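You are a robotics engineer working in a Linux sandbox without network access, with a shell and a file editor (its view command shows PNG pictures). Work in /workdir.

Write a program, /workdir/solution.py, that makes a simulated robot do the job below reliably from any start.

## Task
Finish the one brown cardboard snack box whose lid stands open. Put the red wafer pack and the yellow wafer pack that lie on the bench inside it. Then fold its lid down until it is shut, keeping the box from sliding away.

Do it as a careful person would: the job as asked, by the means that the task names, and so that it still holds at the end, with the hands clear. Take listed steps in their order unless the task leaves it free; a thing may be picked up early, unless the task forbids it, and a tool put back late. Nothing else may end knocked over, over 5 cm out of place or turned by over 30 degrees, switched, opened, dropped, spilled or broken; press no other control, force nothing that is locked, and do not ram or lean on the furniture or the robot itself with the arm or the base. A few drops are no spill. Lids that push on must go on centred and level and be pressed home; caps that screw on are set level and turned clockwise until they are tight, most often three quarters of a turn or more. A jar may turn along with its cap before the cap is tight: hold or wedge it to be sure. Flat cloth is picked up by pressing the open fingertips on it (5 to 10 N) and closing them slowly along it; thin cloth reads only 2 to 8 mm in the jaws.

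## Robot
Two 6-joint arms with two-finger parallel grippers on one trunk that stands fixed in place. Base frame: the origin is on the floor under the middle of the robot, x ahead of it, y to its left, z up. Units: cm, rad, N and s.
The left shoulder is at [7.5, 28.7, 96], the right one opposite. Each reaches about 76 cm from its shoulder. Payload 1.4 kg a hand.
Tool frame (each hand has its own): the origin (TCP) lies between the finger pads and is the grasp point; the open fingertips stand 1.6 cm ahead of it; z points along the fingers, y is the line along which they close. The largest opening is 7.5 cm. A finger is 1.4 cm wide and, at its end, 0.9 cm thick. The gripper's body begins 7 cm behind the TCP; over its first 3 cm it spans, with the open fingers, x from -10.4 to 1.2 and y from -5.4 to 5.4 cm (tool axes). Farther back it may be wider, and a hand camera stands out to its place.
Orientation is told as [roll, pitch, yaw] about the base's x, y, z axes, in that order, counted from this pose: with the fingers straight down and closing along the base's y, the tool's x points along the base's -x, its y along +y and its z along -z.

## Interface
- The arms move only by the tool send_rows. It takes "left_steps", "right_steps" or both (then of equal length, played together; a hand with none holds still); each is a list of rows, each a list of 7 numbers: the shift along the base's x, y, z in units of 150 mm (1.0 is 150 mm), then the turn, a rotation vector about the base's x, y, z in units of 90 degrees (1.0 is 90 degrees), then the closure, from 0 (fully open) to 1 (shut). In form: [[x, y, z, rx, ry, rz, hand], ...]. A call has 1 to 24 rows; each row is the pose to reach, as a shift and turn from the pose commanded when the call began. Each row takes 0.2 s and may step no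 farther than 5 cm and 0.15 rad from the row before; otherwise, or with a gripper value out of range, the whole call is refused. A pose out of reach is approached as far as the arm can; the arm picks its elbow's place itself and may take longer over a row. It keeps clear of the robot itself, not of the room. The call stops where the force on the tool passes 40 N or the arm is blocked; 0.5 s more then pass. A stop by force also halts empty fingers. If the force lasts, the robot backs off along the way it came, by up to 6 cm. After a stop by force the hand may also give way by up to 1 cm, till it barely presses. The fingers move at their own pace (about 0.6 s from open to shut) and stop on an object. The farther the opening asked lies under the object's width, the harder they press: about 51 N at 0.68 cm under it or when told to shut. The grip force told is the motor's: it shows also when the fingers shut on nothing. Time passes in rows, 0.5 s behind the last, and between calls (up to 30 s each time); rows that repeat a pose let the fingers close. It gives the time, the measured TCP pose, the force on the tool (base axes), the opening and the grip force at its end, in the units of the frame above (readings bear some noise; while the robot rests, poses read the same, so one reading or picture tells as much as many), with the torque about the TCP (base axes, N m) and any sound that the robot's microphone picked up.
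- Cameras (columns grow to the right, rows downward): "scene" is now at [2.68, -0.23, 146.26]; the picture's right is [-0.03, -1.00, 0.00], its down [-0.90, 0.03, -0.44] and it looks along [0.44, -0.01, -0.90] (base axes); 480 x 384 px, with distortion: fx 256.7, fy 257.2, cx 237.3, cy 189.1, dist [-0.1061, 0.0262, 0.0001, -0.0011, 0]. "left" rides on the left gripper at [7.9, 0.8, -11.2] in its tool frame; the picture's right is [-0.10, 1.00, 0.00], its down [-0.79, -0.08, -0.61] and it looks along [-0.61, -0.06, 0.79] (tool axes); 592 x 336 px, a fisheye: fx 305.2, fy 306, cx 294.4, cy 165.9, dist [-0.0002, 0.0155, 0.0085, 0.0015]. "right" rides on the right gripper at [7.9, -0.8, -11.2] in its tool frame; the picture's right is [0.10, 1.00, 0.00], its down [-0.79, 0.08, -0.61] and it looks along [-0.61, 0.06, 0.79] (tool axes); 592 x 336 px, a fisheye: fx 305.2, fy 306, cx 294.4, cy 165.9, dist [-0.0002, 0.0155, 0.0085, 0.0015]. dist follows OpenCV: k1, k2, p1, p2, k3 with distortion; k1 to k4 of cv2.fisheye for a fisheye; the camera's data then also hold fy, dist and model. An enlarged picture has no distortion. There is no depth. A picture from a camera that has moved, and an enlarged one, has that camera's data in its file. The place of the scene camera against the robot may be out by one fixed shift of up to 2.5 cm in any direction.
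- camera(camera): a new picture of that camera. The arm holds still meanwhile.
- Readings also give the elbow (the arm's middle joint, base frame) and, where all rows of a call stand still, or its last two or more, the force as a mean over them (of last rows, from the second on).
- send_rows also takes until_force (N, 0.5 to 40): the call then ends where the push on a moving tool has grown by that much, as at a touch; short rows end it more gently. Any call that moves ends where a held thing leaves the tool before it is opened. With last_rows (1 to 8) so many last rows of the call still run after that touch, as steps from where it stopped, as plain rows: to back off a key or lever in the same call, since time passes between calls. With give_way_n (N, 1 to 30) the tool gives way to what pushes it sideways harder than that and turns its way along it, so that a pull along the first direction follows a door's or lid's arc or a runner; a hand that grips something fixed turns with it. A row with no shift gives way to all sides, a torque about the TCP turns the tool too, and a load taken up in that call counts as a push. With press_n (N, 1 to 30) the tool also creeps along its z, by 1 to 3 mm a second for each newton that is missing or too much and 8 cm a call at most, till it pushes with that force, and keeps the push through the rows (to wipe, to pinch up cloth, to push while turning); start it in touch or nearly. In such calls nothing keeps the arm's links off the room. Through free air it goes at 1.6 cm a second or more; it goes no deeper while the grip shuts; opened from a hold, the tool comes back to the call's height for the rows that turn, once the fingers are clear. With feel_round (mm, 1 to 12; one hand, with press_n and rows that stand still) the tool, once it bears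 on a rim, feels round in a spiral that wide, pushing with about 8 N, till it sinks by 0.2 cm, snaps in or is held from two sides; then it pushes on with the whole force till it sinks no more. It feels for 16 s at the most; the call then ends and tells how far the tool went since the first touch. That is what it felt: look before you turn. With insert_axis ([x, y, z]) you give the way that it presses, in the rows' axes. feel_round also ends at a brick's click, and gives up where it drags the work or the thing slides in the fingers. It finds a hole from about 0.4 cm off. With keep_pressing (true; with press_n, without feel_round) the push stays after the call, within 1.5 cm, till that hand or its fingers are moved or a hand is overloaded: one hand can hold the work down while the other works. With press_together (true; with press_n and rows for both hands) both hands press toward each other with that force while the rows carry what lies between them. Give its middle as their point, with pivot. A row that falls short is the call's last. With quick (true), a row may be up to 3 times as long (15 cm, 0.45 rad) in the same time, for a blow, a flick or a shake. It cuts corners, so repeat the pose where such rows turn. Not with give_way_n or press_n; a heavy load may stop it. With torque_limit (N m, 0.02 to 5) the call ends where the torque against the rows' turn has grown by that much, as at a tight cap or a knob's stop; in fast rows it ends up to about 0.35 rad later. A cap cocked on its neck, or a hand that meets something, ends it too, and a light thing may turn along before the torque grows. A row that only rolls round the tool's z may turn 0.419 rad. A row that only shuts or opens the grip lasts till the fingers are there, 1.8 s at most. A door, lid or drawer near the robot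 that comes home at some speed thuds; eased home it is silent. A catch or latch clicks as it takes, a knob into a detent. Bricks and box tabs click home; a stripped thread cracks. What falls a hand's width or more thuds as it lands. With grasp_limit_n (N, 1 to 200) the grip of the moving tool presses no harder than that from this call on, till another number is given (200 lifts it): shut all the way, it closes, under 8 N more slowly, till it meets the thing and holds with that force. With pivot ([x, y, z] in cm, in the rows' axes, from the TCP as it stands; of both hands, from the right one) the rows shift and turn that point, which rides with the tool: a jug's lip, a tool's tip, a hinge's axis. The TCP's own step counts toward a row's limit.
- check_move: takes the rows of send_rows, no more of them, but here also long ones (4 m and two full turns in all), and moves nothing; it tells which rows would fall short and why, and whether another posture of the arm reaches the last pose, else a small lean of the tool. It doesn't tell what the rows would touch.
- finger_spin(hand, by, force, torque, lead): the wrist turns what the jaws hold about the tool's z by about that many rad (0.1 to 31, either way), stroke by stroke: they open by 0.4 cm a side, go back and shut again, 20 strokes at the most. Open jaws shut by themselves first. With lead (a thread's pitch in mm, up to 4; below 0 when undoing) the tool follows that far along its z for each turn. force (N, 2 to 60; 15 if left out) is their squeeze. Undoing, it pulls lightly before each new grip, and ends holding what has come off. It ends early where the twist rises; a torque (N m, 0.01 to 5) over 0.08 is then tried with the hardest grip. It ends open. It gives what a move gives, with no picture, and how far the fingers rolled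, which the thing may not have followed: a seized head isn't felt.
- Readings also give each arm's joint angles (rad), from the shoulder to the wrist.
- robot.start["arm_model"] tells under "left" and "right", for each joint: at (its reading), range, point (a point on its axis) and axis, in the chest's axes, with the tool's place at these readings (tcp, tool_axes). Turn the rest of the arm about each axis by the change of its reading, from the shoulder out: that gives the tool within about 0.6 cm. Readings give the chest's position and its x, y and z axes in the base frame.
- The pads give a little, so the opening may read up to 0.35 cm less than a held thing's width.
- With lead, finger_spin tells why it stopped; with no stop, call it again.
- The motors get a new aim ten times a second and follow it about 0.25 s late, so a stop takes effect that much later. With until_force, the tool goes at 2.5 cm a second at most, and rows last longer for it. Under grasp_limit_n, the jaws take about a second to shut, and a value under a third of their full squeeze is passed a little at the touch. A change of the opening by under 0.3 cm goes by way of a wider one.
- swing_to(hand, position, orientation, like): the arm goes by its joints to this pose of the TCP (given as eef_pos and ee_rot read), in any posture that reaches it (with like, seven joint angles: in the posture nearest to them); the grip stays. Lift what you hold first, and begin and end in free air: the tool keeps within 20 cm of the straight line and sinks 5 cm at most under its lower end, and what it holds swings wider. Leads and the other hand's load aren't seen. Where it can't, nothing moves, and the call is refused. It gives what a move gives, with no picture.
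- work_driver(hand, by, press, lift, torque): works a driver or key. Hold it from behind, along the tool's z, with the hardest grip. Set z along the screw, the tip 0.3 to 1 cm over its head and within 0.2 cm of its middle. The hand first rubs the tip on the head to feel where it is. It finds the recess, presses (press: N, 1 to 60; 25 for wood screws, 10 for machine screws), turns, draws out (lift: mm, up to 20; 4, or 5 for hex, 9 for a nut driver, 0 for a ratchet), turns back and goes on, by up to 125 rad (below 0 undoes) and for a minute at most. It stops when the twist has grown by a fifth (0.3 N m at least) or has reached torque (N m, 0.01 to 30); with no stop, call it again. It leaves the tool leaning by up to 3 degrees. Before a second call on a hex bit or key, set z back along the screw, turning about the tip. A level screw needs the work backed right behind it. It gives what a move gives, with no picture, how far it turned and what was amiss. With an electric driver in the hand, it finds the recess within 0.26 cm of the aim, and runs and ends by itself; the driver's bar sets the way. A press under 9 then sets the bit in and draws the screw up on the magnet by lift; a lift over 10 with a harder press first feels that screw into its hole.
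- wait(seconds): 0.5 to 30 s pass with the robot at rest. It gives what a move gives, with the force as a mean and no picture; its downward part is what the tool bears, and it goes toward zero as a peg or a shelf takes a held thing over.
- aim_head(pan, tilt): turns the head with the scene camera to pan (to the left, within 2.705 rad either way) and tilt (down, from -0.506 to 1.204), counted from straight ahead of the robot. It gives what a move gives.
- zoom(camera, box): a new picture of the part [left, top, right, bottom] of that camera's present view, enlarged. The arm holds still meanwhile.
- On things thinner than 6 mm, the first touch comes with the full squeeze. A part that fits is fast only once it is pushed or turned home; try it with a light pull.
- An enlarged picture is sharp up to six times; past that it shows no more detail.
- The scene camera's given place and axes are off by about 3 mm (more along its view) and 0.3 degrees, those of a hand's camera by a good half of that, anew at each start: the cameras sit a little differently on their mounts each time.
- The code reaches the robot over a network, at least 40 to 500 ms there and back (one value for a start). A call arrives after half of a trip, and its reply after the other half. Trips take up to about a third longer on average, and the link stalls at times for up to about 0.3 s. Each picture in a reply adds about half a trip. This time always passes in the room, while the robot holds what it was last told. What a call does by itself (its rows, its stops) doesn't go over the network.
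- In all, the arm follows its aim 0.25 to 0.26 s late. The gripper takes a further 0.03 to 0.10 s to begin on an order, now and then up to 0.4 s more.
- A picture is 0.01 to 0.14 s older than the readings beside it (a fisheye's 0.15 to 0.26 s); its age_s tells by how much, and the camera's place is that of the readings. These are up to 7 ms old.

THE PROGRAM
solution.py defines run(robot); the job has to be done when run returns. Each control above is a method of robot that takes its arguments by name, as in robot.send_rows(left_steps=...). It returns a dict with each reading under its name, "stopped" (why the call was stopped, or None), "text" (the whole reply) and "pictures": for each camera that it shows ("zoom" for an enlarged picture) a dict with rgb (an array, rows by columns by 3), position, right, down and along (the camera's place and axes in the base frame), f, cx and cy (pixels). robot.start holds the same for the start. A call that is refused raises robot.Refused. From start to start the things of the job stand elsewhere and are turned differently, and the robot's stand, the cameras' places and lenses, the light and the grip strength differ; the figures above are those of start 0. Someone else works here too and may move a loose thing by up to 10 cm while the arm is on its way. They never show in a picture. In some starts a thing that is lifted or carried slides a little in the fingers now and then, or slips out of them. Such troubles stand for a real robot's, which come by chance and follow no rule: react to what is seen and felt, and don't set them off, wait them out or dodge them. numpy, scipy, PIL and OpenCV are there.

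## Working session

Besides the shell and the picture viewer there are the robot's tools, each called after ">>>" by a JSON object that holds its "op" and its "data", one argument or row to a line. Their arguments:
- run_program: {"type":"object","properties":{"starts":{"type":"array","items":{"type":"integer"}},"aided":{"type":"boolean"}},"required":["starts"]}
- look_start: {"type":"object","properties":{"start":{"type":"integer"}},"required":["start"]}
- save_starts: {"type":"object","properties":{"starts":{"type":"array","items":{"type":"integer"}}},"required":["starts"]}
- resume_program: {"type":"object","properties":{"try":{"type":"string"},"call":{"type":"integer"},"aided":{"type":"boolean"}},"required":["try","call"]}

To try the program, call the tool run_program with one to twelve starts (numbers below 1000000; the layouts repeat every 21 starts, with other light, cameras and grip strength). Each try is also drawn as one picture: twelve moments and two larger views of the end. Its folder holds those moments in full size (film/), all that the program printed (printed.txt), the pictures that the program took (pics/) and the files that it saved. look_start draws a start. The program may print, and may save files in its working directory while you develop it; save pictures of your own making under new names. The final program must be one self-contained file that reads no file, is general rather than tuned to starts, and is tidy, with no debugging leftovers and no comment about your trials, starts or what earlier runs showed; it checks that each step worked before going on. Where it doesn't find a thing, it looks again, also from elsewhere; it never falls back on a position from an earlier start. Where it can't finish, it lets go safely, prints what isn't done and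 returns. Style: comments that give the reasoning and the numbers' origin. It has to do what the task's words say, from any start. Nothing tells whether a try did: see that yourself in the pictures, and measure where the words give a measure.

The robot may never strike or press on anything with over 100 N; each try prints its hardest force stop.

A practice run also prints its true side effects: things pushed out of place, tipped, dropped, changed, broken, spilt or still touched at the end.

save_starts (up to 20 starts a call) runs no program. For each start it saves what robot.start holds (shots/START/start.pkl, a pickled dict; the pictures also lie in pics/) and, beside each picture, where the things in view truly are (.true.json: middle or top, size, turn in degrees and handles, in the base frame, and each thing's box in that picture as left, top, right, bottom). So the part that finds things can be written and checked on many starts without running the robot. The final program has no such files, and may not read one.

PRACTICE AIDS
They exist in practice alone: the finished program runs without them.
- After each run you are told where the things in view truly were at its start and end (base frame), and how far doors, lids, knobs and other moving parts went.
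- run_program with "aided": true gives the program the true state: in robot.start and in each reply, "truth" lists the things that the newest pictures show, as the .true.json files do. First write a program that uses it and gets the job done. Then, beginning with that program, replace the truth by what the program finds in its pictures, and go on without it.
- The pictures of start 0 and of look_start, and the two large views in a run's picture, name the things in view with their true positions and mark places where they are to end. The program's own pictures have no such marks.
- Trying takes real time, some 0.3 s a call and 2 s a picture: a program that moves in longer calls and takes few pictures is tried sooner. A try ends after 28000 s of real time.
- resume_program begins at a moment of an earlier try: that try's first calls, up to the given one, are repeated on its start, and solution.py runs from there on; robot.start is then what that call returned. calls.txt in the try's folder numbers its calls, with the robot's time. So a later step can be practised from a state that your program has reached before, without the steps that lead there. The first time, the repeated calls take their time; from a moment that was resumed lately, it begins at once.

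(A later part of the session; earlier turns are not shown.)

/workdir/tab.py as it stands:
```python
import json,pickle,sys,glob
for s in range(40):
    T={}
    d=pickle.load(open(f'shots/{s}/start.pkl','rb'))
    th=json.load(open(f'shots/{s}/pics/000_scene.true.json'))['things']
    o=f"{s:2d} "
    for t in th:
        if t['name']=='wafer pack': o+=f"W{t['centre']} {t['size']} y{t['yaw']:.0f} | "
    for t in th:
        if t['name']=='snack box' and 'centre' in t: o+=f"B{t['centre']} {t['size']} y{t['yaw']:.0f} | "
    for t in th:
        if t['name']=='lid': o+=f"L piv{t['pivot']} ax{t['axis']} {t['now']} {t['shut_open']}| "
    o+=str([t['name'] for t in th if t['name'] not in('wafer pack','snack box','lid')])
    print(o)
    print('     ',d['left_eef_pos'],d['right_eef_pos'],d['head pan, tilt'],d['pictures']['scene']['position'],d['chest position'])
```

```bash
cd /workdir; cat dev/vis.py; cat dev/mv.py; cat solution.py; python3 tab.py
```

```text
from kin import *
from scipy.ndimage import map_coordinates
DIM=dict(a=6.87,b=5.8,h=6.42,al=7.02,ll=11.72,fs=2.97,ff=2.97,hy=0.07,hz=0.17)
def box_shape(angle,D=DIM):
    a,b,h=D['a'],D['b'],D['h']
    c=np.array([[-a,-b],[a,-b],[a,b],[-a,b]])
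    lo=np.c_[c,np.zeros(4)]; hi=np.c_[c,np.full(4,h)]
    faces=[lo]+[np.array([lo[i],lo[(i+1)%4],hi[(i+1)%4],hi[i]]) for i in range(4)]
    edges=[(lo[i],lo[(i+1)%4]) for i in range(4)]+[(hi[i],hi[(i+1)%4]) for i in range(4)]+[(lo[i],hi[i]) for i in range(4)]
    u=np.array([0,-np.cos(angle),np.sin(angle)]); w=np.array([0,-np.sin(angle),-np.cos(angle)])
    L=lambda x,s,d: np.array([x*D['al'],b+D['hy'],h+D['hz']])+s*D['ll']*u+d*w
    fs,ff=D['fs'],D['ff']
    faces.append(np.array([L(-1,0,0),L(1,0,0),L(1,1,0),L(-1,1,0)]))
    faces.append(np.array([L(-1,1,0),L(1,1,0),L(1,1,ff),L(-1,1,ff)]))
    edges+=[(L(-1,1,0),L(1,1,0)),(L(-1,1,ff),L(1,1,ff))]
    for x in(-1,1):
        faces.append(np.array([L(x,0,0),L(x,1,0),L(x,1,fs),L(x,0,fs)]))
        edges+=[(L(x,0,0),L(x,1,0)),(L(x,0,fs),L(x,1,fs)),(L(x,1,0),L(x,1,fs)),(L(x,0,0),L(x,0,fs))]
    return np.array(faces),np.array(edges)
def hidden(eye,X,faces,eps=0.15):
    o=faces[:,0]; e1=faces[:,1]-o; e2=faces[:,3]-o; n=unit(np.cross(e1,e2))
    d=X-eye
    den=d@n.T; t=((o-eye)*n).sum(1)/np.where(np.abs(den)<1e-9,1e-9,den)
    H=eye+t[...,None]*d[:,None]-o
    s1=(H*e1).sum(-1)/(e1*e1).sum(-1); s2=(H*e2).sum(-1)/(e2*e2).sum(-1)
    front=(t>0)&((1-t)*np.linalg.norm(d,axis=1)[:,None]>eps)
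    return (front&(s1>0)&(s1<1)&(s2>0)&(s2<1)).any(1)
def draw(pic,faces,edges,p,R,im=None,k=2,col=(0,255,0)):
    if im is None: im=cv2.resize(pic['rgb'],None,fx=k,fy=k,interpolation=cv2.INTER_CUBIC)
    t=np.linspace(0,1,25)[:,None,None]
    X=(edges[:,0]*(1-t)+edges[:,1]*t).reshape(-1,3)
    X=X[~hidden(R.T@(pic['position']-p),X,faces)]
    for u in project(pic,X@R.T+p):
        if np.abs(u).max()<5000: cv2.circle(im,tuple(((u+0.5)*k-0.5).round().astype(int)),1,col,-1)
    return im

class View:
    def __init__(s,pic,blocked=None):
        s.pic=pic; s.eye=np.asarray(pic['position'],float)
        L=np.log(cv2.GaussianBlur(pic['rgb'].astype(np.float32),(0,0),0.9)+12.0)
        s.lab=np.dstack([L.mean(2),1.5*(L[...,0]-L[...,1]),1.5*(L[...,1]-L[...,2])])
        s.h,s.w=L.shape[:2]
        s.blocked=blocked
    def usable(s,u):
        ok=(u[:,0]>3)&(u[:,0]<s.w-4)&(u[:,1]>3)&(u[:,1]<s.h-4)
        return ok
    def sample(s,u):
        m=u.reshape(1,-1,2).astype(np.float32)
        out=[cv2.remap(s.lab,m[:,i:i+30000],None,cv2.INTER_LINEAR,borderMode=cv2.BORDER_REPLICATE)[0] for i in range(0,m.shape[1],30000)]
        return np.concatenate(out).reshape(u.shape[:-1]+(3,))
def edge_points(edges,step=0.5):
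    X,T=[],[]
    for a,b in edges:
        n=max(2,int(np.linalg.norm(b-a)/step)); t=(np.arange(n)+0.5)/n
        X.append(a+t[:,None]*(b-a)); T.append(np.tile(unit(b-a),(n,1)))
    return np.concatenate(X),np.concatenate(T)
def visible(view,faces,X,T,p,R):
    Xw=X@R.T+p
    ahead=unit(Xw-view.eye)@view.pic['along']>0.3
    u=project(view.pic,Xw); t=project(view.pic,Xw+0.05*T@R.T)-u
    ok=ahead&view.usable(u)&~hidden(R.T@(view.eye-p),X,faces)
    if view.blocked is not None: ok&=~view.blocked(Xw,u)
    t=unit(t+1e-12)
    return ok,u,np.c_[-t[:,1],t[:,0]]
def probe(view,u,n,reach):
    k=np.arange(-reach-1.5,reach+1.6,0.5); t=np.c_[n[:,1],-n[:,0]]
    prof=view.sample(u[:,None,None]+k[None,:,None,None]*n[:,None,None]+np.array([-3,-1.5,0,1.5,3])[None,None,:,None]*t[:,None,None])
    g=prof[:,2:]-prof[:,:-2]
    mean=g.mean(2)
    st=np.maximum(np.linalg.norm(mean,axis=-1)-0.5*np.linalg.norm(g-mean[:,:,None],axis=-1).mean(2),0)
    k=k[1:-1]
    peak=(st[:,1:-1]>=st[:,2:])&(st[:,1:-1]>st[:,:-2])
    sub=0.25*(st[:,2:]-st[:,:-2])/np.maximum(2*st[:,1:-1]-st[:,2:]-st[:,:-2],1e-6)
    s=st[:,1:-1]; s=s/(s+0.025)*peak
    off=k[1:-1]+np.clip(sub,-.25,.25)
    i=(s*np.exp(-0.5*(off/reach)**2)).argmax(1); r=np.arange(len(u))
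    return off[r,i],s[r,i]
def fit(view,faces,edges,p,R,sig,reaches=(10,7,5,3,3,2,2),prior=None,step=0.5):
    X,T=edge_points(edges,step); c=X.mean(0)
    p0,R0=prior or (p,R); W0=np.diag(1/np.asarray(sig,float)**2)
    for reach in reaches:
        ok,u,n=visible(view,faces,X,T,p,R)
        if ok.sum()<12: return dict(p=p,R=R,score=0,n=0,support=0)
        u,n=u[ok],n[ok]; Xw=X[ok]@R.T+p; cw=R@c+p
        off,st=probe(view,u,n,reach)
        Jt=np.stack([((project(view.pic,Xw+0.01*e)-u)*n).sum(1)/0.01 for e in np.eye(3)],1)
        J=np.c_[Jt,np.cross(Xw-cw,Jt)]
        x0=np.r_[cw-(R0@c+p0),rotvec(R@R0.T)]
        d=np.zeros(6)
        for it in range(4):
            w=st**2/(1+((off-J@d)/(0.35*reach))**2)**2
            A=(J*w[:,None]).T@J/(0.5*reach)**2
            d=np.linalg.solve(A+W0,(J*w[:,None]).T@off/(0.5*reach)**2-W0@x0)
        Q=rot(d[3:]); p=cw+d[:3]-Q@R@c; R=Q@R
    res=off-J@d
    good=st*np.exp(-0.5*(res/1.0)**2)
    return dict(p=p,R=R,score=good.mean(),n=len(u),support=good.sum(),res=res,st=st,idx=np.where(ok)[0],u=u+off[:,None]*n,nrm=n,info=A)
def shift_search(view,faces,edges,p,R,span,keep=4,step=0.7):
    X,T=edge_points(edges,step)
    ok,u,n=visible(view,faces,X,T,p,R)
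    if ok.sum()<12: return []
    u,n=u[ok],n[ok]; Xw=X[ok]@R.T+p
    if not hasattr(view,'maps'):
        gx=cv2.Sobel(view.lab,-1,1,0)/8; gy=cv2.Sobel(view.lab,-1,0,1)/8
        maps=[]
        for a in np.arange(8)*np.pi/8:
            g=np.linalg.norm(gx*np.cos(a)+gy*np.sin(a),axis=2)-np.linalg.norm(gy*np.cos(a)-gx*np.sin(a),axis=2)
            g=np.maximum(g,0); g=(g/(g+0.025)).astype(np.float32)
            maps.append(cv2.GaussianBlur(cv2.dilate(g,np.ones((3,3))),(0,0),2.0))
        view.maps=np.array(maps)
    b=np.round(np.arctan2(n[:,1],n[:,0])/(np.pi/8)).astype(int)%8
    ray=unit(Xw.mean(0)-view.eye); e1=unit(np.cross(ray,view.pic['down'])); e2=np.cross(ray,e1)
    dist=np.linalg.norm(Xw.mean(0)-view.eye); cell=3.0*dist/view.pic['f']
    g=np.arange(-span,span+cell/2,cell)
    D=g[:,None,None]*e1+g[None,:,None]*e2
    U=project(view.pic,Xw[None,None]+D[:,:,None]).round().astype(int)
    inside=(U[...,0]>=0)&(U[...,0]<view.w)&(U[...,1]>=0)&(U[...,1]<view.h)
    S=(view.maps[b,U[...,1].clip(0,view.h-1),U[...,0].clip(0,view.w-1)]*inside).mean(-1).astype(np.float32)
    peaks=np.argwhere(S>=cv2.dilate(S,np.ones((5,5))))
    peaks=sorted(peaks,key=lambda ij:-S[ij[0],ij[1]])[:keep]
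    return [p+D[i,j] for i,j in peaks]
FINGER=np.array([[1.6,-0.5,0.6,0.45],[0.2,-1.9,0.65,0.8],[-1.75,-3.7,0.7,1.35],[-3.4,-5.8,0.7,1.9],[-4.6,-7.8,0.7,2.3],[-5.9,-9.6,0.7,2.3]])
def hand_mask(pic,p,R,width,grow=4):
    m=np.zeros(pic['rgb'].shape[:2],np.uint8)
    solids=[]
    for sg in(-1,1):
        ring=[[(x,sg*(width/2+t),z) for x in (x0,x1) for t in (0,th)] for z,x0,x1,th in FINGER]
        solids+=[np.array(a+b) for a,b in zip(ring,ring[1:])]
    for y in np.arange(-5,5,2.):
        solids.append(np.array([(x,y+d,z) for x in(-9.6,0.9) for d in(0,2) for z in(-5.7,-8.5)]))
    for S in solids:
        u=project(pic,S@R.T+p)
        cv2.fillConvexPoly(m,cv2.convexHull(np.clip(u,-3000,3000).round().astype(np.int32)),1)
    return cv2.dilate(m,np.ones((2*grow+1,)*2,np.uint8))>0
def hand_view(pic,p,R,width):
    m=hand_mask(pic,p,R,width); h,w=m.shape
    return View(pic,lambda X,u:m[u[:,1].round().astype(int).clip(0,h-1),u[:,0].round().astype(int).clip(0,w-1)])
from vis import *
np.set_printoptions(precision=2,suppress=True,linewidth=200)
class Bot:
    def __init__(s,robot):
        s.robot=robot; s.r=robot.start; s.grip={'left':0,'right':0}
        s.cmd={h:s.read(h) for h in s.grip}
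        s.fix={h:(np.zeros(3),np.eye(3)) for h in s.grip}
        s.f=open('log.txt','w')
    def log(s,*a): print(*a,file=s.f,flush=True)
    def read(s,h): return np.array(s.r[h+'_eef_pos']),rpy_to_R(s.r[h+'_ee_rot'])
    def pose(s,h):
        p,R=s.read(h); return p+s.fix[h][0],s.fix[h][1]@R
    def path(s,h,poses,grip=None,step=3.0,hold=0,**kw):
        if grip is not None: s.grip[h]=grip
        seq=[]; p0,R0=s.cmd[h]
        for p,R in poses:
            p=np.asarray(p)-s.fix[h][0]; R=s.fix[h][1].T@R
            d=p-p0; w=rotvec(R@R0.T)
            n=int(max(1,np.ceil(np.linalg.norm(d)/step),np.ceil(np.linalg.norm(w)/0.14)))
            seq+=[(p0+d*k/n,rot(w*k/n)@R0) for k in range(1,n+1)]; p0,R0=p,R
        seq+=[seq[-1]]*hold
        for i in range(0,len(seq),24):
            p0,R0=s.cmd[h]
            rows=[[float(v) for v in (*((p-p0)/15),*(rotvec(R@R0.T)/(np.pi/2)),s.grip[h])] for p,R in seq[i:i+24]]
            s.r=s.robot.send_rows(**{h+'_steps':rows},**kw); s.cmd[h]=seq[i:i+24][-1]
            if s.r['stopped']: s.cmd[h]=s.read(h); break
        p1,R1=s.pose(h); p,R=poses[-1]
        extra=[l for l in s.r['text'].split('\n') if not l.startswith(('left_','right_','time','chest','head'))]
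        s.log(h[0],s.r['time'],np.round(p,1),'err',p1-p,np.degrees(rotvec(R1@R.T)).round(1),'F',s.r[h+'_ft_force'],'w',s.r[h+'_width'],s.r['stopped'],extra)
        return s.r
    def move(s,h,p,R,**kw): return s.path(h,[(p,R)],**kw)
    def calib(s,h,p,R,angle=117.4):
        pic=s.robot.zoom(camera=h,box=[100,0,492,222])['pictures']['zoom']
        hp,hR=s.read(h); f,e=box_shape(np.radians(angle))
        v=hand_view(pic,hp,hR,s.r[h+'_width'])
        r=max([fit(v,f,e,x,R,[3,3,3,.07,.07,.07],reaches=(16,12,10,7,5,3,3,2,2)) for x in shift_search(v,f,e,p,R,4)],key=lambda r:r['score'])
        Q=R@r['R'].T; s.fix[h]=(Q@(hp-r['p'])+p-hp,Q); s.log('calib',r['score'],r['n'],s.fix[h][0],np.degrees(rotvec(Q)))
    def zoom_at(s,cam,pic,P,half):
        u=project(pic,P); H,W=pic['rgb'].shape[:2]
        hw=half; hh=half*H/W
        u[0]=np.clip(u[0],hw,W-hw); u[1]=np.clip(u[1],hh,H-hh)
        return s.robot.zoom(camera=cam,box=[int(u[0]-hw),int(u[1]-hh),int(u[0]+hw),int(u[1]+hh)])['pictures']['zoom']
def best_pose(side,p,yaw=None,t0=0):
    sg=1 if side=='left' else -1
    az=np.arctan2(p[1]-30*sg,p[0]-6)
    for t in np.arange(t0,1.4,0.1):
        R=rot(Z*az)@rot([0,-t,0])@rot(Z*(yaw or 0))@R_DOWN
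        q,sl=ik(side,np.array(p,float),R)
        if sl>1.5 and np.all((q>LO+.05)&(q<HI-.05)): return R
    return R
def truth(r):
    T=r['truth']; o=''
    for t in T:
        if t['name']=='snack box' and 'top' in t: o+=f"box {t['top']} {t['yaw']} "
        if t['name']=='snack box' and 'tilt' in t: o+=f"tilt {t['tilt']} "
        if t['name']=='lid': o+=f"lid {t['now']} piv {t['pivot']} "
        if t['name']=='wafer pack': o+=f"pack {t['centre']} {t['yaw']} {t['tilt']} "
    return o
import sys; sys.path.insert(0,'/workdir/dev')
from mv import *
def run(robot):
    b=Bot(robot)
    b.move('left',[22,45,100],R_DOWN); b.move('right',[22,-47,100],R_DOWN)
    robot.aim_head(pan=0,tilt=0.95)
    r=robot.camera(camera='scene'); pic=r['pictures']['scene']; T=r['truth']
    box=[t for t in T if t['name']=='snack box' and 'top' in t][0]
    c=np.array(box['top'])-[0,0,.1]; B=rot(Z*np.radians(box['yaw']))
    h='right'
    R=best_pose(h,c+B@[0,14,23],t0=0.2)
    b.move(h,c+B@[0,14,23]-[6,0,0],R,hold=1); b.calib(h,c,B)
    arc=lambda a,r=9.5: c+B@np.array([0,5.8-r*np.cos(np.radians(a)),6.5+r*np.sin(np.radians(a))])
    tip=1.6*R[:,2]
    b.move(h,c+B@[0,15,23],R,grip=1)
    b.move(h,c+B@[0,15,14.5]-tip,R)
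    for a in list(range(130,9,-10))+[5,2,0,-2,-4,-6]:
        b.move(h,arc(a)-tip,R,step=1)
        b.log(a,truth(b.r))
        if a in(90,50,20):
            b.move(h,arc(a+15)-tip,R,step=1); b.log('back',truth(b.r))
    b.move(h,arc(0)+[0,0,12],R); b.log(truth(b.r))
    b.zoom_at('scene',pic,c+[0,0,5],55)
    b.r=robot.wait(seconds=5); b.log(truth(b.r))
 0 W[56.5, -34.4, 72.0] [9.2, 4.0, 2.0] y17 | W[45.5, 26.8, 72.0] [9.2, 4.0, 2.0] y-109 | B[47.5, -5.5, 74.2] [13.7, 11.6, 6.5] y147 | L piv[44.3, -10.3, 77.5] ax[0.83, -0.55, 0.0] 117.4 [0.0, 115.0]| []
      [26.02, 8.5, 100.49] [24.61, -48.33, 100.18] [-0.031, 1.117] [  2.68  -0.23 146.26] [0.01, -0.0, 96.0]
 1 W[48.3, -8.0, 72.0] [9.2, 4.0, 2.0] y55 | W[57.7, 20.9, 72.0] [9.2, 4.0, 2.0] y-57 | B[56.4, 6.5, 74.2] [13.7, 11.6, 6.5] y-168 | L piv[57.6, 0.8, 77.5] ax[0.98, 0.2, 0.0] 117.4 [0.0, 115.0]| []
      [28.99, 16.67, 100.46] [28.07, -43.84, 100.22] [-0.073, 0.967] [  3.96  -0.64 147.44] [-0.01, 0.01, 95.99]
 2 W[43.5, -27.8, 72.0] [9.2, 4.0, 2.0] y-46 | W[56.1, 13.7, 72.0] [9.2, 4.0, 2.0] y107 | B[43.9, -7.9, 74.2] [13.7, 11.6, 6.5] y-118 | L piv[49.0, -10.6, 77.5] ax[0.47, 0.89, 0.0] 117.3 [0.0, 115.0]| []
      [26.5, 7.2, 100.67] [27.95, -18.21, 100.47] [-0.209, 0.937] [  4.03  -1.84 147.72] [-0.0, -0.0, 96.0]
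 3 W[62.7, -29.8, 72.0] [9.2, 4.0, 2.0] y32 | W[49.5, 17.0, 72.0] [9.2, 4.0, 2.0] y-93 | B[58.1, -3.6, 74.2] [13.7, 11.6, 6.5] y-1 | L piv[58.2, 2.2, 77.5] ax[-1.0, 0.02, 0.0] 117.4 [0.0, 115.0]| []
      [26.3, 7.85, 100.5] [24.98, -47.99, 100.3] [-0.038, 0.979] [  3.87  -0.33 147.34] [0.0, 0.01, 96.0]
 4 W[50.0, -22.2, 72.0] [9.2, 4.0, 2.0] y-156 | W[61.0, 8.4, 72.0] [9.2, 4.0, 2.0] y50 | B[50.9, -7.0, 74.2] [13.7, 11.6, 6.5] y-111 | L piv[56.3, -9.0, 77.5] ax[0.35, 0.94, 0.0] 117.4 [0.0, 115.0]| []
      [25.55, 9.77, 100.35] [31.8, -23.38, 100.52] [0.103, 1.119] [  2.63   0.75 146.24] [-0.0, -0.0, 96.0]
 5 W[64.3, -27.4, 72.0] [9.2, 4.0, 2.0] y76 | W[65.4, 20.1, 72.0] [9.2, 4.0, 2.0] y165 | B[50.0, 3.8, 74.2] [13.7, 11.6, 6.5] y-156 | L piv[52.3, -1.5, 77.5] ax[0.92, 0.4, 0.0] 117.3 [0.0, 115.0]| []
      [25.87, 9.12, 100.45] [26.56, -45.64, 100.1] [0.14, 0.867] [  4.65   1.29 148.34] [-0.0, -0.0, 96.0]
 6 W[57.5, -30.7, 72.0] [9.2, 4.0, 2.0] y-26 | W[59.5, 21.7, 72.0] [9.2, 4.0, 2.0] y-66 | B[53.1, -7.1, 74.2] [13.7, 11.6, 6.5] y27 | L piv[50.5, -2.0, 77.5] ax[-0.89, -0.45, 0.0] 117.4 [0.0, 115.0]| []
      [26.51, 6.93, 100.4] [24.33, -48.57, 100.46] [-0.014, 0.766] [  5.42  -0.15 149.33] [0.02, -0.01, 96.01]
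 7 W[48.5, -31.5, 72.0] [9.2, 4.0, 2.0] y-21 | W[48.1, 18.1, 72.0] [9.2, 4.0, 2.0] y-19 | B[43.3, -7.7, 74.2] [13.7, 11.6, 6.5] y-171 | L piv[44.3, -13.4, 77.5] ax[0.99, 0.16, 0.0] 117.3 [0.0, 115.0]| []
      [26.01, 8.43, 100.49] [23.32, -49.22, 100.29] [0.033, 1.038] [  3.38   0.26 146.86] [0.01, -0.0, 95.99]
 8 W[57.4, -29.8, 72.0] [9.2, 4.0, 2.0] y57 | W[52.1, 26.2, 72.0] [9.2, 4.0, 2.0] y-69 | B[51.1, -1.1, 74.2] [13.7, 11.6, 6.5] y-15 | L piv[52.6, 4.5, 77.5] ax[-0.96, 0.26, 0.0] 117.4 [0.0, 115.0]| []
      [30.93, 12.39, 100.55] [25.86, -46.96, 100.18] [-0.199, 0.981] [  3.7   -1.68 147.33] [0.0, 0.01, 96.01]
 9 W[67.2, -39.1, 72.0] [9.2, 4.0, 2.0] y-50 | W[63.9, 25.6, 72.0] [9.2, 4.0, 2.0] y61 | B[61.3, 7.6, 74.2] [13.7, 11.6, 6.5] y-143 | L piv[64.8, 3.0, 77.5] ax[0.8, 0.61, 0.0] 117.4 [0.0, 115.0]| []
      [30.76, 12.69, 100.53] [26.95, -45.25, 100.28] [-0.106, 1.035] [  3.37  -0.85 146.89] [-0.01, -0.0, 96.01]
10 W[54.6, -7.5, 72.0] [9.2, 4.0, 2.0] y22 | W[63.7, 28.1, 72.0] [9.2, 4.0, 2.0] y-3 | B[55.5, 7.6, 74.2] [13.7, 11.6, 6.5] y158 | L piv[53.4, 2.2, 77.5] ax[0.93, -0.37, 0.0] 117.4 [0.0, 115.0]| []
      [27.75, 18.32, 100.42] [28.43, -43.15, 100.14] [0.227, 1.066] [  2.96   1.74 146.64] [0.01, -0.01, 95.99]
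11 W[43.3, -15.9, 72.0] [9.2, 4.0, 2.0] y-61 | W[45.7, 15.7, 72.0] [9.2, 4.0, 2.0] y140 | B[59.9, 0.6, 74.2] [13.7, 11.6, 6.5] y-8 | L piv[60.7, 6.3, 77.5] ax[-0.99, 0.14, 0.0] 117.4 [0.0, 115.0]| []
      [24.49, 11.83, 103.25] [29.9, -15.6, 100.78] [-0.182, 0.88] [  4.5   -1.68 148.24] [0.01, -0.02, 96.0]
12 W[54.8, -40.3, 72.0] [9.2, 4.0, 2.0] y143 | W[48.1, 22.9, 72.0] [9.2, 4.0, 2.0] y-126 | L piv[64.5, -7.2, 77.5] ax[1.0, 0.09, 0.0] 117.4 [0.0, 115.0]| []
      [25.5, 10.03, 100.5] [30.11, -14.11, 100.47] [-0.276, 1.105] [  2.52  -2.02 146.35] [-0.01, 0.01, 96.0]
13 W[55.6, -33.8, 72.0] [9.2, 4.0, 2.0] y-44 | W[41.0, 27.4, 72.0] [9.2, 4.0, 2.0] y107 | B[52.0, -6.1, 74.2] [13.7, 11.6, 6.5] y-123 | L piv[56.8, -9.2, 77.5] ax[0.54, 0.84, 0.0] 117.4 [0.0, 115.0]| []
      [25.6, 9.19, 100.51] [24.53, -48.28, 100.33] [0.044, 0.848] [  4.88   0.41 148.54] [0.0, 0.02, 96.0]
14 W[45.8, -20.4, 72.0] [9.2, 4.0, 2.0] y129 | W[62.4, 16.0, 72.0] [9.2, 4.0, 2.0] y84 | B[52.6, -0.6, 74.2] [13.7, 11.6, 6.5] y-64 | L piv[57.8, 2.0, 77.5] ax[-0.44, 0.9, 0.0] 117.4 [0.0, 115.0]| []
      [24.48, 11.84, 103.07] [30.35, -13.69, 100.5] [0.138, 0.815] [  5.02   1.34 148.86] [0.0, 0.0, 95.99]
15 W[57.9, -11.3, 72.0] [9.2, 4.0, 2.0] y61 | W[61.9, 29.1, 72.0] [9.2, 4.0, 2.0] y124 | B[47.3, 2.7, 74.2] [13.7, 11.6, 6.5] y-99 | L piv[53.0, 1.8, 77.5] ax[0.15, 0.99, 0.0] 117.3 [0.0, 115.0]| []
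      [29.26, 15.62, 100.49] [27.73, -44.34, 100.21] [-0.096, 1.047] [  3.28  -0.76 146.79] [0.01, 0.0, 96.0]
16 W[52.2, -27.9, 72.0] [9.2, 4.0, 2.0] y-56 | W[66.0, 11.7, 72.0] [9.2, 4.0, 2.0] y141 | B[50.8, 3.8, 74.2] [13.7, 11.6, 6.5] y8 | L piv[50.0, 9.5, 77.5] ax[-0.99, -0.14, 0.0] 117.4 [0.0, 115.0]| []
      [30.09, 14.11, 100.52] [26.07, -46.15, 100.3] [-0.339, 0.904] [  3.96  -3.01 148.01] [-0.0, 0.0, 96.01]
17 W[56.9, -3.1, 72.0] [9.2, 4.0, 2.0] y-5 | W[60.4, 24.4, 72.0] [9.2, 4.0, 2.0] y109 | B[61.3, 9.7, 74.2] [13.7, 11.6, 6.5] y-180 | L piv[61.3, 3.9, 77.5] ax[1.0, 0.01, 0.0] 117.4 [0.0, 115.0]| []
      [28.17, 17.68, 100.36] [28.46, -42.64, 100.2] [0.284, 0.979] [  3.54   2.39 147.34] [0.01, -0.0, 95.99]
18 W[56.1, -26.9, 72.0] [9.2, 4.0, 2.0] y86 | W[51.8, 26.1, 72.0] [9.2, 4.0, 2.0] y91 | B[58.6, 9.3, 74.2] [13.7, 11.6, 6.5] y-90 | L piv[64.4, 9.3, 77.5] ax[-0.01, 1.0, 0.0] 117.4 [0.0, 115.0]| []
      [29.58, 15.62, 100.49] [27.77, -44.0, 100.26] [0.199, 0.735] [  5.4    2.02 149.64] [-0.01, -0.0, 96.0]
19 W[66.8, -23.6, 72.0] [9.2, 4.0, 2.0] y170 | W[62.4, 22.6, 72.0] [9.2, 4.0, 2.0] y157 | B[52.2, -6.6, 74.2] [13.7, 11.6, 6.5] y-118 | L piv[57.3, -9.3, 77.5] ax[0.47, 0.88, 0.0] 117.4 [0.0, 115.0]| []
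      [25.68, 8.97, 100.51] [24.85, -47.89, 100.31] [0.213, 0.803] [  4.97   2.06 148.97] [0.01, 0.01, 95.99]
20 W[42.6, -33.8, 72.0] [9.2, 4.0, 2.0] y-125 | W[60.4, 15.5, 72.0] [9.2, 4.0, 2.0] y-165 | B[51.1, -8.4, 74.2] [13.7, 11.6, 6.5] y-128 | L piv[55.6, -12.0, 77.5] ax[0.62, 0.79, 0.0] 117.4 [0.0, 115.0]| []
      [26.25, 6.94, 100.52] [23.37, -49.34, 100.3] [-0.007, 1.011] [ 3.6300e+00 -6.0000e-02  1.4709e+02] [0.01, 0.0, 96.0]
21 W[56.5, -34.4, 72.0] [9.2, 4.0, 2.0] y17 | W[45.5, 26.8, 72.0] [9.2, 4.0, 2.0] y-109 | B[47.5, -5.5, 74.2] [13.7, 11.6, 6.5] y147 | L piv[44.3, -10.3, 77.5] ax[0.83, -0.55, 0.0] 117.4 [0.0, 115.0]| []
      [25.68, 8.88, 100.52] [24.59, -48.27, 100.23] [0.044, 0.942] [  4.18   0.38 147.66] [0.0, 0.02, 96.01]
22 W[48.3, -8.0, 72.0] [9.2, 4.0, 2.0] y55 | W[57.7, 20.9, 72.0] [9.2, 4.0, 2.0] y-57 | B[56.4, 6.5, 74.2] [13.7, 11.6, 6.5] y-168 | L piv[57.6, 0.8, 77.5] ax[0.98, 0.2, 0.0] 117.4 [0.0, 115.0]| []
      [28.96, 16.56, 100.5] [28.07, -43.87, 100.2] [0.258, 0.845] [  4.59   2.43 148.57] [-0.0, 0.01, 96.0]
23 W[43.5, -27.8, 72.0] [9.2, 4.0, 2.0] y-46 | W[56.1, 13.7, 72.0] [9.2, 4.0, 2.0] y107 | B[43.9, -7.9, 74.2] [13.7, 11.6, 6.5] y-118 | L piv[49.0, -10.6, 77.5] ax[0.47, 0.89, 0.0] 117.3 [0.0, 115.0]| []
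      [25.94, 8.23, 100.53] [32.01, -22.95, 100.47] [-0.075, 1.068] [  3.11  -0.58 146.63] [-0.02, 0.01, 95.99]
24 W[62.7, -29.8, 72.0] [9.2, 4.0, 2.0] y32 | W[49.5, 17.0, 72.0] [9.2, 4.0, 2.0] y-93 | B[58.1, -3.6, 74.2] [13.7, 11.6, 6.5] y-1 | L piv[58.2, 2.2, 77.5] ax[-1.0, 0.02, 0.0] 117.4 [0.0, 115.0]| []
      [25.82, 9.17, 100.49] [24.88, -47.84, 100.22] [0.15, 0.831] [  4.89   1.43 148.69] [0.01, -0.0, 96.0]
25 W[50.0, -22.2, 72.0] [9.2, 4.0, 2.0] y-156 | W[61.0, 8.4, 72.0] [9.2, 4.0, 2.0] y50 | B[50.9, -7.0, 74.2] [13.7, 11.6, 6.5] y-111 | L piv[56.3, -9.0, 77.5] ax[0.35, 0.94, 0.0] 117.4 [0.0, 115.0]| []
      [25.9, 7.75, 100.46] [24.01, -48.86, 100.38] [-0.379, 0.817] [  4.41  -3.58 148.83] [0.0, -0.01, 96.01]
26 W[64.3, -27.4, 72.0] [9.2, 4.0, 2.0] y76 | W[65.4, 20.1, 72.0] [9.2, 4.0, 2.0] y165 | B[50.0, 3.8, 74.2] [13.7, 11.6, 6.5] y-156 | L piv[52.3, -1.5, 77.5] ax[0.92, 0.4, 0.0] 117.3 [0.0, 115.0]| []
      [30.31, 13.72, 100.49] [26.77, -46.02, 100.22] [0.016, 0.981] [3.8700e+00 1.3000e-01 1.4733e+02] [0.02, -0.01, 95.99]
27 W[57.5, -30.7, 72.0] [9.2, 4.0, 2.0] y-26 | W[59.5, 21.7, 72.0] [9.2, 4.0, 2.0] y-66 | B[53.1, -7.1, 74.2] [13.7, 11.6, 6.5] y27 | L piv[50.5, -2.0, 77.5] ax[-0.89, -0.45, 0.0] 117.4 [0.0, 115.0]| []
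      [26.34, 7.61, 100.49] [24.31, -48.51, 100.6] [-0.154, 0.803] [  5.07  -1.5  148.97] [-0.01, -0.0, 96.01]
28 W[48.5, -31.5, 72.0] [9.2, 4.0, 2.0] y-21 | W[48.1, 18.1, 72.0] [9.2, 4.0, 2.0] y-19 | B[43.3, -7.7, 74.2] [13.7, 11.6, 6.5] y-171 | L piv[44.3, -13.4, 77.5] ax[0.99, 0.16, 0.0] 117.3 [0.0, 115.0]| []
      [26.72, 5.93, 100.5] [23.52, -49.76, 100.43] [-0.176, 1.047] [  3.19  -1.39 146.79] [0.0, -0.0, 96.0]
29 W[57.4, -29.8, 72.0] [9.2, 4.0, 2.0] y57 | W[52.1, 26.2, 72.0] [9.2, 4.0, 2.0] y-69 | B[51.1, -1.1, 74.2] [13.7, 11.6, 6.5] y-15 | L piv[52.6, 4.5, 77.5] ax[-0.96, 0.26, 0.0] 117.4 [0.0, 115.0]| []
      [26.28, 7.93, 100.51] [25.61, -46.58, 99.93] [0.124, 1.056] [  3.18   0.97 146.73] [-0.01, 0.02, 96.0]
30 W[67.2, -39.1, 72.0] [9.2, 4.0, 2.0] y-50 | W[63.9, 25.6, 72.0] [9.2, 4.0, 2.0] y61 | B[61.3, 7.6, 74.2] [13.7, 11.6, 6.5] y-143 | L piv[64.8, 3.0, 77.5] ax[0.8, 0.61, 0.0] 117.4 [0.0, 115.0]| []
      [25.51, 9.7, 100.48] [27.24, -45.4, 100.29] [-0.089, 0.768] [  5.37  -0.88 149.31] [0.02, -0.01, 96.01]
31 W[54.6, -7.5, 72.0] [9.2, 4.0, 2.0] y22 | W[63.7, 28.1, 72.0] [9.2, 4.0, 2.0] y-3 | B[55.5, 7.6, 74.2] [13.7, 11.6, 6.5] y158 | L piv[53.4, 2.2, 77.5] ax[0.93, -0.37, 0.0] 117.4 [0.0, 115.0]| []
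      [28.46, 17.18, 100.47] [28.34, -43.08, 100.15] [0.152, 1.037] [  3.32   1.22 146.87] [0.0, 0.0, 96.0]
32 W[43.3, -15.9, 72.0] [9.2, 4.0, 2.0] y-61 | W[45.7, 15.7, 72.0] [9.2, 4.0, 2.0] y140 | B[59.9, 0.6, 74.2] [13.7, 11.6, 6.5] y-8 | L piv[60.7, 6.3, 77.5] ax[-0.99, 0.14, 0.0] 117.4 [0.0, 115.0]| []
      [29.6, 15.3, 100.46] [30.43, -14.5, 100.78] [-0.019, 0.827] [  5.03  -0.19 148.73] [0.0, 0.01, 96.0]
33 W[54.8, -40.3, 72.0] [9.2, 4.0, 2.0] y143 | W[48.1, 22.9, 72.0] [9.2, 4.0, 2.0] y-126 | L piv[64.5, -7.2, 77.5] ax[1.0, 0.09, 0.0] 117.4 [0.0, 115.0]| []
      [26.39, 6.62, 100.56] [25.29, -47.73, 102.36] [-0.058, 0.754] [  5.48  -0.58 149.46] [0.0, 0.01, 96.02]
34 W[55.6, -33.8, 72.0] [9.2, 4.0, 2.0] y-44 | W[41.0, 27.4, 72.0] [9.2, 4.0, 2.0] y107 | B[52.0, -6.1, 74.2] [13.7, 11.6, 6.5] y-123 | L piv[56.8, -9.2, 77.5] ax[0.54, 0.84, 0.0] 117.4 [0.0, 115.0]| []
      [26.6, 5.6, 100.56] [24.56, -48.34, 103.06] [0.154, 0.848] [  4.77   1.46 148.53] [0.01, -0.02, 96.02]
35 W[45.8, -20.4, 72.0] [9.2, 4.0, 2.0] y129 | W[62.4, 16.0, 72.0] [9.2, 4.0, 2.0] y84 | B[52.6, -0.6, 74.2] [13.7, 11.6, 6.5] y-64 | L piv[57.8, 2.0, 77.5] ax[-0.44, 0.9, 0.0] 117.4 [0.0, 115.0]| []
      [29.61, 15.22, 100.51] [30.02, -14.37, 100.49] [-0.04, 1.009] [  3.63  -0.33 147.1 ] [0.01, 0.02, 95.98]
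36 W[57.9, -11.3, 72.0] [9.2, 4.0, 2.0] y61 | W[61.9, 29.1, 72.0] [9.2, 4.0, 2.0] y124 | B[47.3, 2.7, 74.2] [13.7, 11.6, 6.5] y-99 | L piv[53.0, 1.8, 77.5] ax[0.15, 0.99, 0.0] 117.3 [0.0, 115.0]| []
      [29.1, 15.96, 100.47] [27.71, -44.29, 102.83] [0.267, 0.979] [  3.59   2.23 147.35] [0.0, -0.0, 96.0]
37 W[52.2, -27.9, 72.0] [9.2, 4.0, 2.0] y-56 | W[66.0, 11.7, 72.0] [9.2, 4.0, 2.0] y141 | B[50.8, 3.8, 74.2] [13.7, 11.6, 6.5] y8 | L piv[50.0, 9.5, 77.5] ax[-0.99, -0.14, 0.0] 117.4 [0.0, 115.0]| []
      [26.03, 8.49, 100.51] [26.07, -46.16, 100.31] [0.091, 1.119] [  2.65   0.66 146.25] [0.0, -0.03, 96.0]
38 W[56.9, -3.1, 72.0] [9.2, 4.0, 2.0] y-5 | W[60.4, 24.4, 72.0] [9.2, 4.0, 2.0] y109 | B[61.3, 9.7, 74.2] [13.7, 11.6, 6.5] y-180 | L piv[61.3, 3.9, 77.5] ax[1.0, 0.01, 0.0] 117.4 [0.0, 115.0]| []
      [31.16, 23.97, 100.36] [28.56, -42.71, 100.15] [0.086, 0.787] [  5.25   0.84 149.12] [0.01, 0.02, 96.0]
39 W[56.1, -26.9, 72.0] [9.2, 4.0, 2.0] y86 | W[51.8, 26.1, 72.0] [9.2, 4.0, 2.0] y91 | B[58.6, 9.3, 74.2] [13.7, 11.6, 6.5] y-90 | L piv[64.4, 9.3, 77.5] ax[-0.01, 1.0, 0.0] 117.4 [0.0, 115.0]| []
      [30.14, 14.6, 100.49] [27.83, -44.07, 100.21] [0.08, 0.787] [  5.25   0.8  149.11] [-0.02, -0.0, 96.03]
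```

```bash
cd /workdir; ls runs/007_start17 runs/007_start17/pics; cat dev/kin.py | head -40; cat dev/t3.py
```

```text
runs/007_start17:
calls.txt
data.pkl
film
film.png
pics
printed.txt
solution.py

runs/007_start17/pics:
000_left.json
000_left.png
000_right.json
000_right.png
000_scene.json
000_scene.png
005_scene.json
005_scene.png
006_zoom.json
006_zoom.png
007_zoom.json
007_zoom.png
008_zoom.json
008_zoom.png
009_zoom.json
009_zoom.png
012_left.json
012_left.png
013_zoom.json
013_zoom.png
015_left.json
015_left.png
018_left.json
018_left.png
022_right.json
022_right.png
023_zoom.json
023_zoom.png
025_right.json
025_right.png
028_right.json
028_right.png
import numpy as np, cv2
from scipy.spatial.transform import Rotation as Rot
R_DOWN = np.diag([-1.0, 1.0, -1.0])
Z = np.array([0.0, 0.0, 1.0])
def unit(v):
    v=np.asarray(v,float); return v/np.linalg.norm(v,axis=-1,keepdims=True)
def rot(v): return Rot.from_rotvec(v).as_matrix()
def rotvec(R): return Rot.from_matrix(R).as_rotvec()
def rpy_to_R(rpy): return Rot.from_euler('xyz',rpy).as_matrix()@R_DOWN
def R_to_rpy(R): return Rot.from_matrix(R@R_DOWN).as_euler('xyz')
LO=np.array([-2.583,-1.536,0.035,-1.536,0.035,-2.059]); HI=np.array([3.019,2.059,3.054,1.536,3.107,2.059])
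def ik(side,p,R):
    """p (N,3), R (N,3,3) -> q (N,6), slack in cm of stretch"""
    sg=1.0 if side=='left' else -1.0
    W=p-16.63*R[...,2]-4.4*R[...,0]-np.array([6.0,30*sg,96.0])
    az=np.arctan2(W[...,1],W[...,0]); r=np.hypot(W[...,0],W[...,1])-2.0
    e=np.stack([np.cos(az),np.sin(az),0*az],-1); n=np.stack([-np.sin(az),np.cos(az),0*az],-1)
    z=R[...,2]; ze=(z*e).sum(-1); zn=(z*n).sum(-1)
    phi=np.arctan2(-ze,-z[...,2])
    side_a=np.arcsin(np.clip(zn,-1,1))
    a=np.cos(phi)[...,None]*e-np.sin(phi)[...,None]*Z
    x0=-a; y0=np.cross(z,x0)
    roll=np.arctan2((R[...,0]*y0).sum(-1),(R[...,0]*x0).sum(-1))
    u=r+7.4*np.sin(phi); v=W[...,2]+7.4*np.cos(phi)
    L1,L2=26.4,np.hypot(24.5,6.0); d=np.hypot(u,v)
    bend=np.arccos(np.clip((d*d-L1*L1-L2*L2)/(2*L1*L2),-1,1))
    q2=np.arctan2(u,v)-np.arctan2(L2*np.sin(bend),L1+L2*np.cos(bend))
    q3=bend+np.arctan2(6.0,24.5)
    q=np.stack([-sg*az,q2,q3,phi-q2-q3+np.pi,np.pi/2+sg*side_a,-sg*roll],-1)
    return q,L1+L2-d
def fk(side,q):
    sg=1.0 if side=='left' else -1.0
    P=np.array([[6,30*sg,96],[8,30*sg,96],[8,30*sg,122.4],[32.5,30*sg,128.4],[32.5,30*sg,121],[32.5,30*sg,121]],float)
    A=np.array([[0,0,-sg],[0,1,0],[0,1,0],[0,1,0],[sg,0,0],[0,0,sg]],float)
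    q0=np.array([0,0,np.pi/2,np.pi/2,np.pi/2,0])
    p,R=np.array([28.1,30*sg,104.37]),R_DOWN
    for i in range(5,-1,-1):
        Q=rot(A[i]*(q[i]-q0[i])); p=P[i]+Q@(p-P[i]); R=Q@R
    return p,R
def project(pic,P):
from vis import *
import pickle,time
np.set_printoptions(precision=2,suppress=True,linewidth=200)
SS=(1,2,3,5,6,9,12,14,16,17,18,19)
f,e=box_shape(np.radians(117.4)); ims=[]; ERR={}
for s in SS:
    T,out=pickle.load(open(f'../runs/007_start{s}/data.pkl','rb'))
    box=[t for t in T if t['name']=='snack box' and 'top' in t][0]
    p=np.array(box['top'])-[0,0,.1]; R=rot(Z*np.radians(box['yaw']))
    for o in out[5:]:
        pic,side,(hp,hR),q=o[1:]
        v=hand_view(pic,hp,hR,7.5)
        rs=[fit(v,f,e,x,R,[3,3,3,.07,.07,.07],reaches=(16,12,10,7,5,3,3,2,2)) for x in shift_search(v,f,e,p,R,4)]
        if not rs: continue
        r=max(rs,key=lambda r:r['score'])
        Q=R@r['R'].T; tp=Q@(hp-r['p'])+p
        if r['score']>0.5 and r['n']>100:
            ERR.setdefault((s,side),[]).append((tp,Q@hR,hp,hR,q))
            dq=np.degrees(ik(side,tp,Q@hR)[0]-ik(side,hp,hR)[0])
            if s in(1,2,9,14): print(s,o[0][-1],side[0],r['n'],round(r['score'],2),'dp',tp-hp,'tool',hR.T@(tp-hp),'rot(tool)',np.degrees(hR.T@rotvec(Q)),'dq',dq)
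        if s in(14,) and side=='left':
            im=draw(pic,f,e,r['p'],r['R'],k=1); m=hand_mask(pic,hp,hR,7.5,0); im[cv2.Canny(m.astype(np.uint8)*255,1,1)>0]=(255,0,0)
            ims.append(cv2.copyMakeBorder(im,0,592-len(im),0,0,0))
cv2.imwrite('../pics/a.png',np.hstack(ims[:3])[...,::-1])
pickle.dump(ERR,open('err.pkl','wb'))
```

```bash
cd /workdir; python3 -c "
import cv2,numpy as np
d='runs/007_start17/pics/'
a=[cv2.imread(d+n) for n in ('006_zoom.png','007_zoom.png','008_zoom.png','009_zoom.png')]
cv2.imwrite('pics/a.png',np.vstack([np.hstack(a[:2]),np.hstack(a[2:])]))
"; sed -n 40,80p dev/kin.py; cat runs/007_start17/solution.py
```

```text
def project(pic,P):
    P=np.asarray(P,float)-pic['position']
    x,y,z=P@pic['right'],P@pic['down'],P@pic['along']
    m=pic.get('model')
    if m=='fisheye':
        r=np.hypot(x,y)+1e-9; t=np.arctan2(r,z); k=pic['dist']; t2=t*t
        s=t*(1+t2*(k[0]+t2*(k[1]+t2*(k[2]+t2*k[3]))))/r; x,y=x*s,y*s
    else:
        x,y=x/z,y/z
        if m=='radial':
            k1,k2,p1,p2,k3=pic['dist']; r2=x*x+y*y; s=1+r2*(k1+r2*(k2+r2*k3))
            x,y=x*s+2*p1*x*y+p2*(r2+2*x*x),y*s+p1*(r2+2*y*y)+2*p2*x*y
    return np.stack([pic['cx']+pic['f']*x,pic['cy']+pic.get('fy',pic['f'])*y],-1)
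import sys; sys.path.insert(0,'/workdir/dev')
from mv import *
import pickle
def best_pose(side,p,yaw=None):
    sg=1 if side=='left' else -1
    az=np.arctan2(p[1]-30*sg,p[0]-6)
    for t in np.arange(0.0,1.4,0.1):
        R=rot(Z*az)@rot([0,-t,0])@rot(Z*(yaw or 0))@R_DOWN
        q,sl=ik(side,np.array(p,float),R)
        if sl>1.5 and np.all((q>LO+.05)&(q<HI-.05)): return R,az,t
    return R,az,t
def run(robot):
    b=Bot(robot); out=[]
    b.move('left',[22,45,100],R_DOWN); b.move('right',[22,-47,100],R_DOWN)
    robot.aim_head(pan=0,tilt=0.95)
    r=robot.camera(camera='scene'); pic=r['pictures']['scene']; T=r['truth']
    out.append(('raw',pic))
    out.append(('wide',b.zoom_at('scene',pic,np.array([55,-5,75.]),140)))
    box=[t for t in T if t['name']=='snack box' and 'top' in t][0]
    c=np.array(box['top'])
    out.append(('box',b.zoom_at('scene',pic,c+[0,0,8],55)))
    packs=sorted([t for t in T if t['name']=='wafer pack'],key=lambda t:-t['centre'][1])
    for t in packs: out.append(('pack',b.zoom_at('scene',pic,np.array(t['centre']),40)))
    for side,t in zip(('left','right'),packs):
        sg=1 if side=='left' else -1
        az=np.arctan2(c[1]-30*sg,c[0]-6); e=np.array([np.cos(az),np.sin(az),0])
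        for k,(back,h,yaw) in enumerate([(8,26,0),(2,23,0.8*sg),(2,23,-0.8*sg)]):
            p=c-back*e+[0,0,h]
            R,_,_=best_pose(side,p,yaw)
            b.move(side,p,R)
            out.append(('hbox',robot.camera(camera=side)['pictures'][side],side,b.pose(side),b.r[side+'_joint angles']))
            if k==0: out.append(('hboxz',robot.zoom(camera=side,box=[100,0,492,222])['pictures']['zoom'],side,b.pose(side),b.r[side+'_joint angles']))
        b.move(side,[25,45*sg,100],R_DOWN)
    pickle.dump((T,out),open('data.pkl','wb'))
```

View /workdir/pics/a.png

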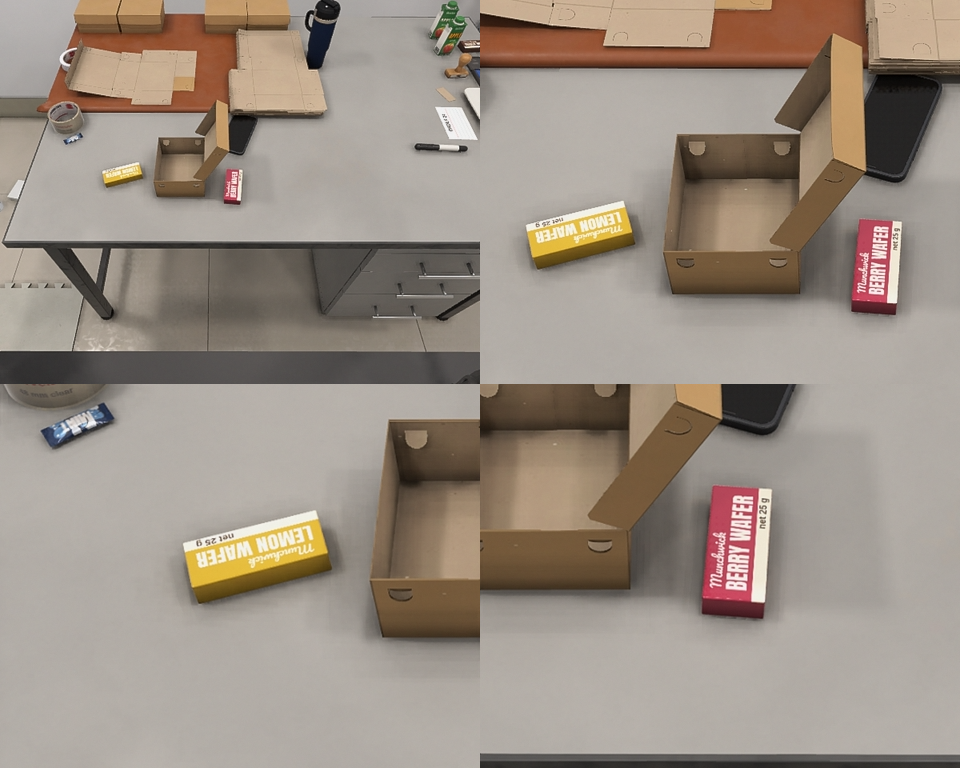

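```bash
cd /workdir; for n in 005_scene 006_zoom 007_zoom 008_zoom 012_left 013_zoom; do echo $n; cat runs/007_start17/pics/$n.json | tr -d ' \n'; echo; done; cat runs/007_start17/calls.txt | cut -c1-200 | head -16
python3 - <<'E'
import pickle,numpy as np
np.set_printoptions(precision=2,suppress=True,linewidth=200)
for s in (1,2,3,5,6,9,12,14,16,17,18,19):
    T,out=pickle.load(open(f'runs/007_start{s}/data.pkl','rb'))
    row=[]
    for o in out:
        if o[0] in('wide','hboxz'):
            a=o[1]['rgb'].astype(float)+4; L=np.log(a)
            row.append(np.r_[np.median(L[...,0]-L[...,1]),np.median(L[...,1]-L[...,2]),np.median(a)])
    print(s,*row)
E
```

```text
005_scene
{"position":[4.13,0.02,147.61],"right":[0.0017,-1.0,0.0],"down":[-0.8128,-0.0014,-0.5826],"along":[0.5826,0.001,-0.8128],"f":232.8,"cx":237.3,"cy":189.1,"fy":233.3,"dist":[-0.1061,0.0262,0.0001,-0.0011,0],"model":"radial","age_s":0.036}
006_zoom
{"position":[4.13,0.02,147.61],"right":[0.0017,-1.0,0.0],"down":[-0.8128,-0.0014,-0.5826],"along":[0.5826,0.001,-0.8128],"f":373.0,"cx":216.1,"cy":188.5,"age_s":0.018}
007_zoom
{"position":[4.13,0.02,147.61],"right":[0.0017,-1.0,0.0],"down":[-0.8128,-0.0014,-0.5826],"along":[0.5826,0.001,-0.8128],"f":999.4,"cx":351.0,"cy":271.3,"age_s":0.047}
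008_zoom
{"position":[4.13,0.02,147.61],"right":[0.0017,-1.0,0.0],"down":[-0.8128,-0.0014,-0.5826],"along":[0.5826,0.001,-0.8128],"f":1361.8,"cx":598.9,"cy":222.6,"age_s":0.019}
012_left
{"position":[42.9,17.8,103.68],"right":[0.4306,0.9013,0.0474],"down":[0.3333,-0.2076,0.9196],"along":[0.8387,-0.3803,-0.3898],"f":305.2,"cx":294.4,"cy":165.9,"fy":306.0,"dist":[-0.0002,0.0155,0.0085,0.0015],"model":"fisheye","age_s":0.241}
013_zoom
{"position":[42.9,17.8,103.68],"right":[0.4306,0.9013,0.0474],"down":[0.3333,-0.2076,0.9196],"along":[0.8387,-0.3803,-0.3899],"f":353.0,"cx":292.6,"cy":383.1,"age_s":0.233}
1 2.9 s send_rows
2 4.5 s send_rows
3 5.9 s aim_head
4 6.1 s camera
5 6.3 s zoom
6 6.8 s zoom
7 7.0 s zoom
8 7.2 s zoom
9 11.4 s send_rows
10 11.5 s camera
11 11.8 s zoom
12 14.0 s send_rows
13 14.2 s camera
14 17.5 s send_rows
15 17.7 s camera
16 22.1 s send_rows
1 [  0.02   0.   161.  ] [ -0.01  -0.02 150.  ] [  0.    -0.02 181.  ]
2 [ -0.01  -0.03 183.  ] [ -0.03  -0.03 144.  ] [  0.    -0.01 138.  ]
3 [ -0.01   0.   137.  ] [ -0.03   0.   114.  ] [  0.03   0.   142.  ]
5 [  0.03   0.03 163.  ] [  0.    -0.01 147.  ] [  0.01   0.   151.  ]
6 [  0.     0.01 163.  ] [ -0.08  -0.04 137.  ] [ -0.03   0.02 159.  ]
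9 [  0.01  -0.01 152.  ] [ -0.03  -0.04 135.  ] [  0.02   0.01 152.  ]
12 [  0.04   0.06 133.  ] [  0.03   0.03 130.  ] [  0.02   0.03 146.  ]
14 [  0.03   0.   163.  ] [  0.    -0.04 164.  ] [ -0.07  -0.05 144.  ]
16 [  0.03   0.04 140.  ] [  0.03   0.02 141.  ] [  0.     0.03 146.  ]
17 [  0.04   0.05 153.  ] [  0.04   0.05 150.  ] [  0.05   0.05 160.  ]
18 [  0.    -0.01 171.  ] [ -0.06  -0.04 158.  ] [ -0.02  -0.02 171.  ]
19 [  0.04   0.04 147.  ] [  0.04   0.02 137.  ] [  0.06   0.03 139.  ]
```

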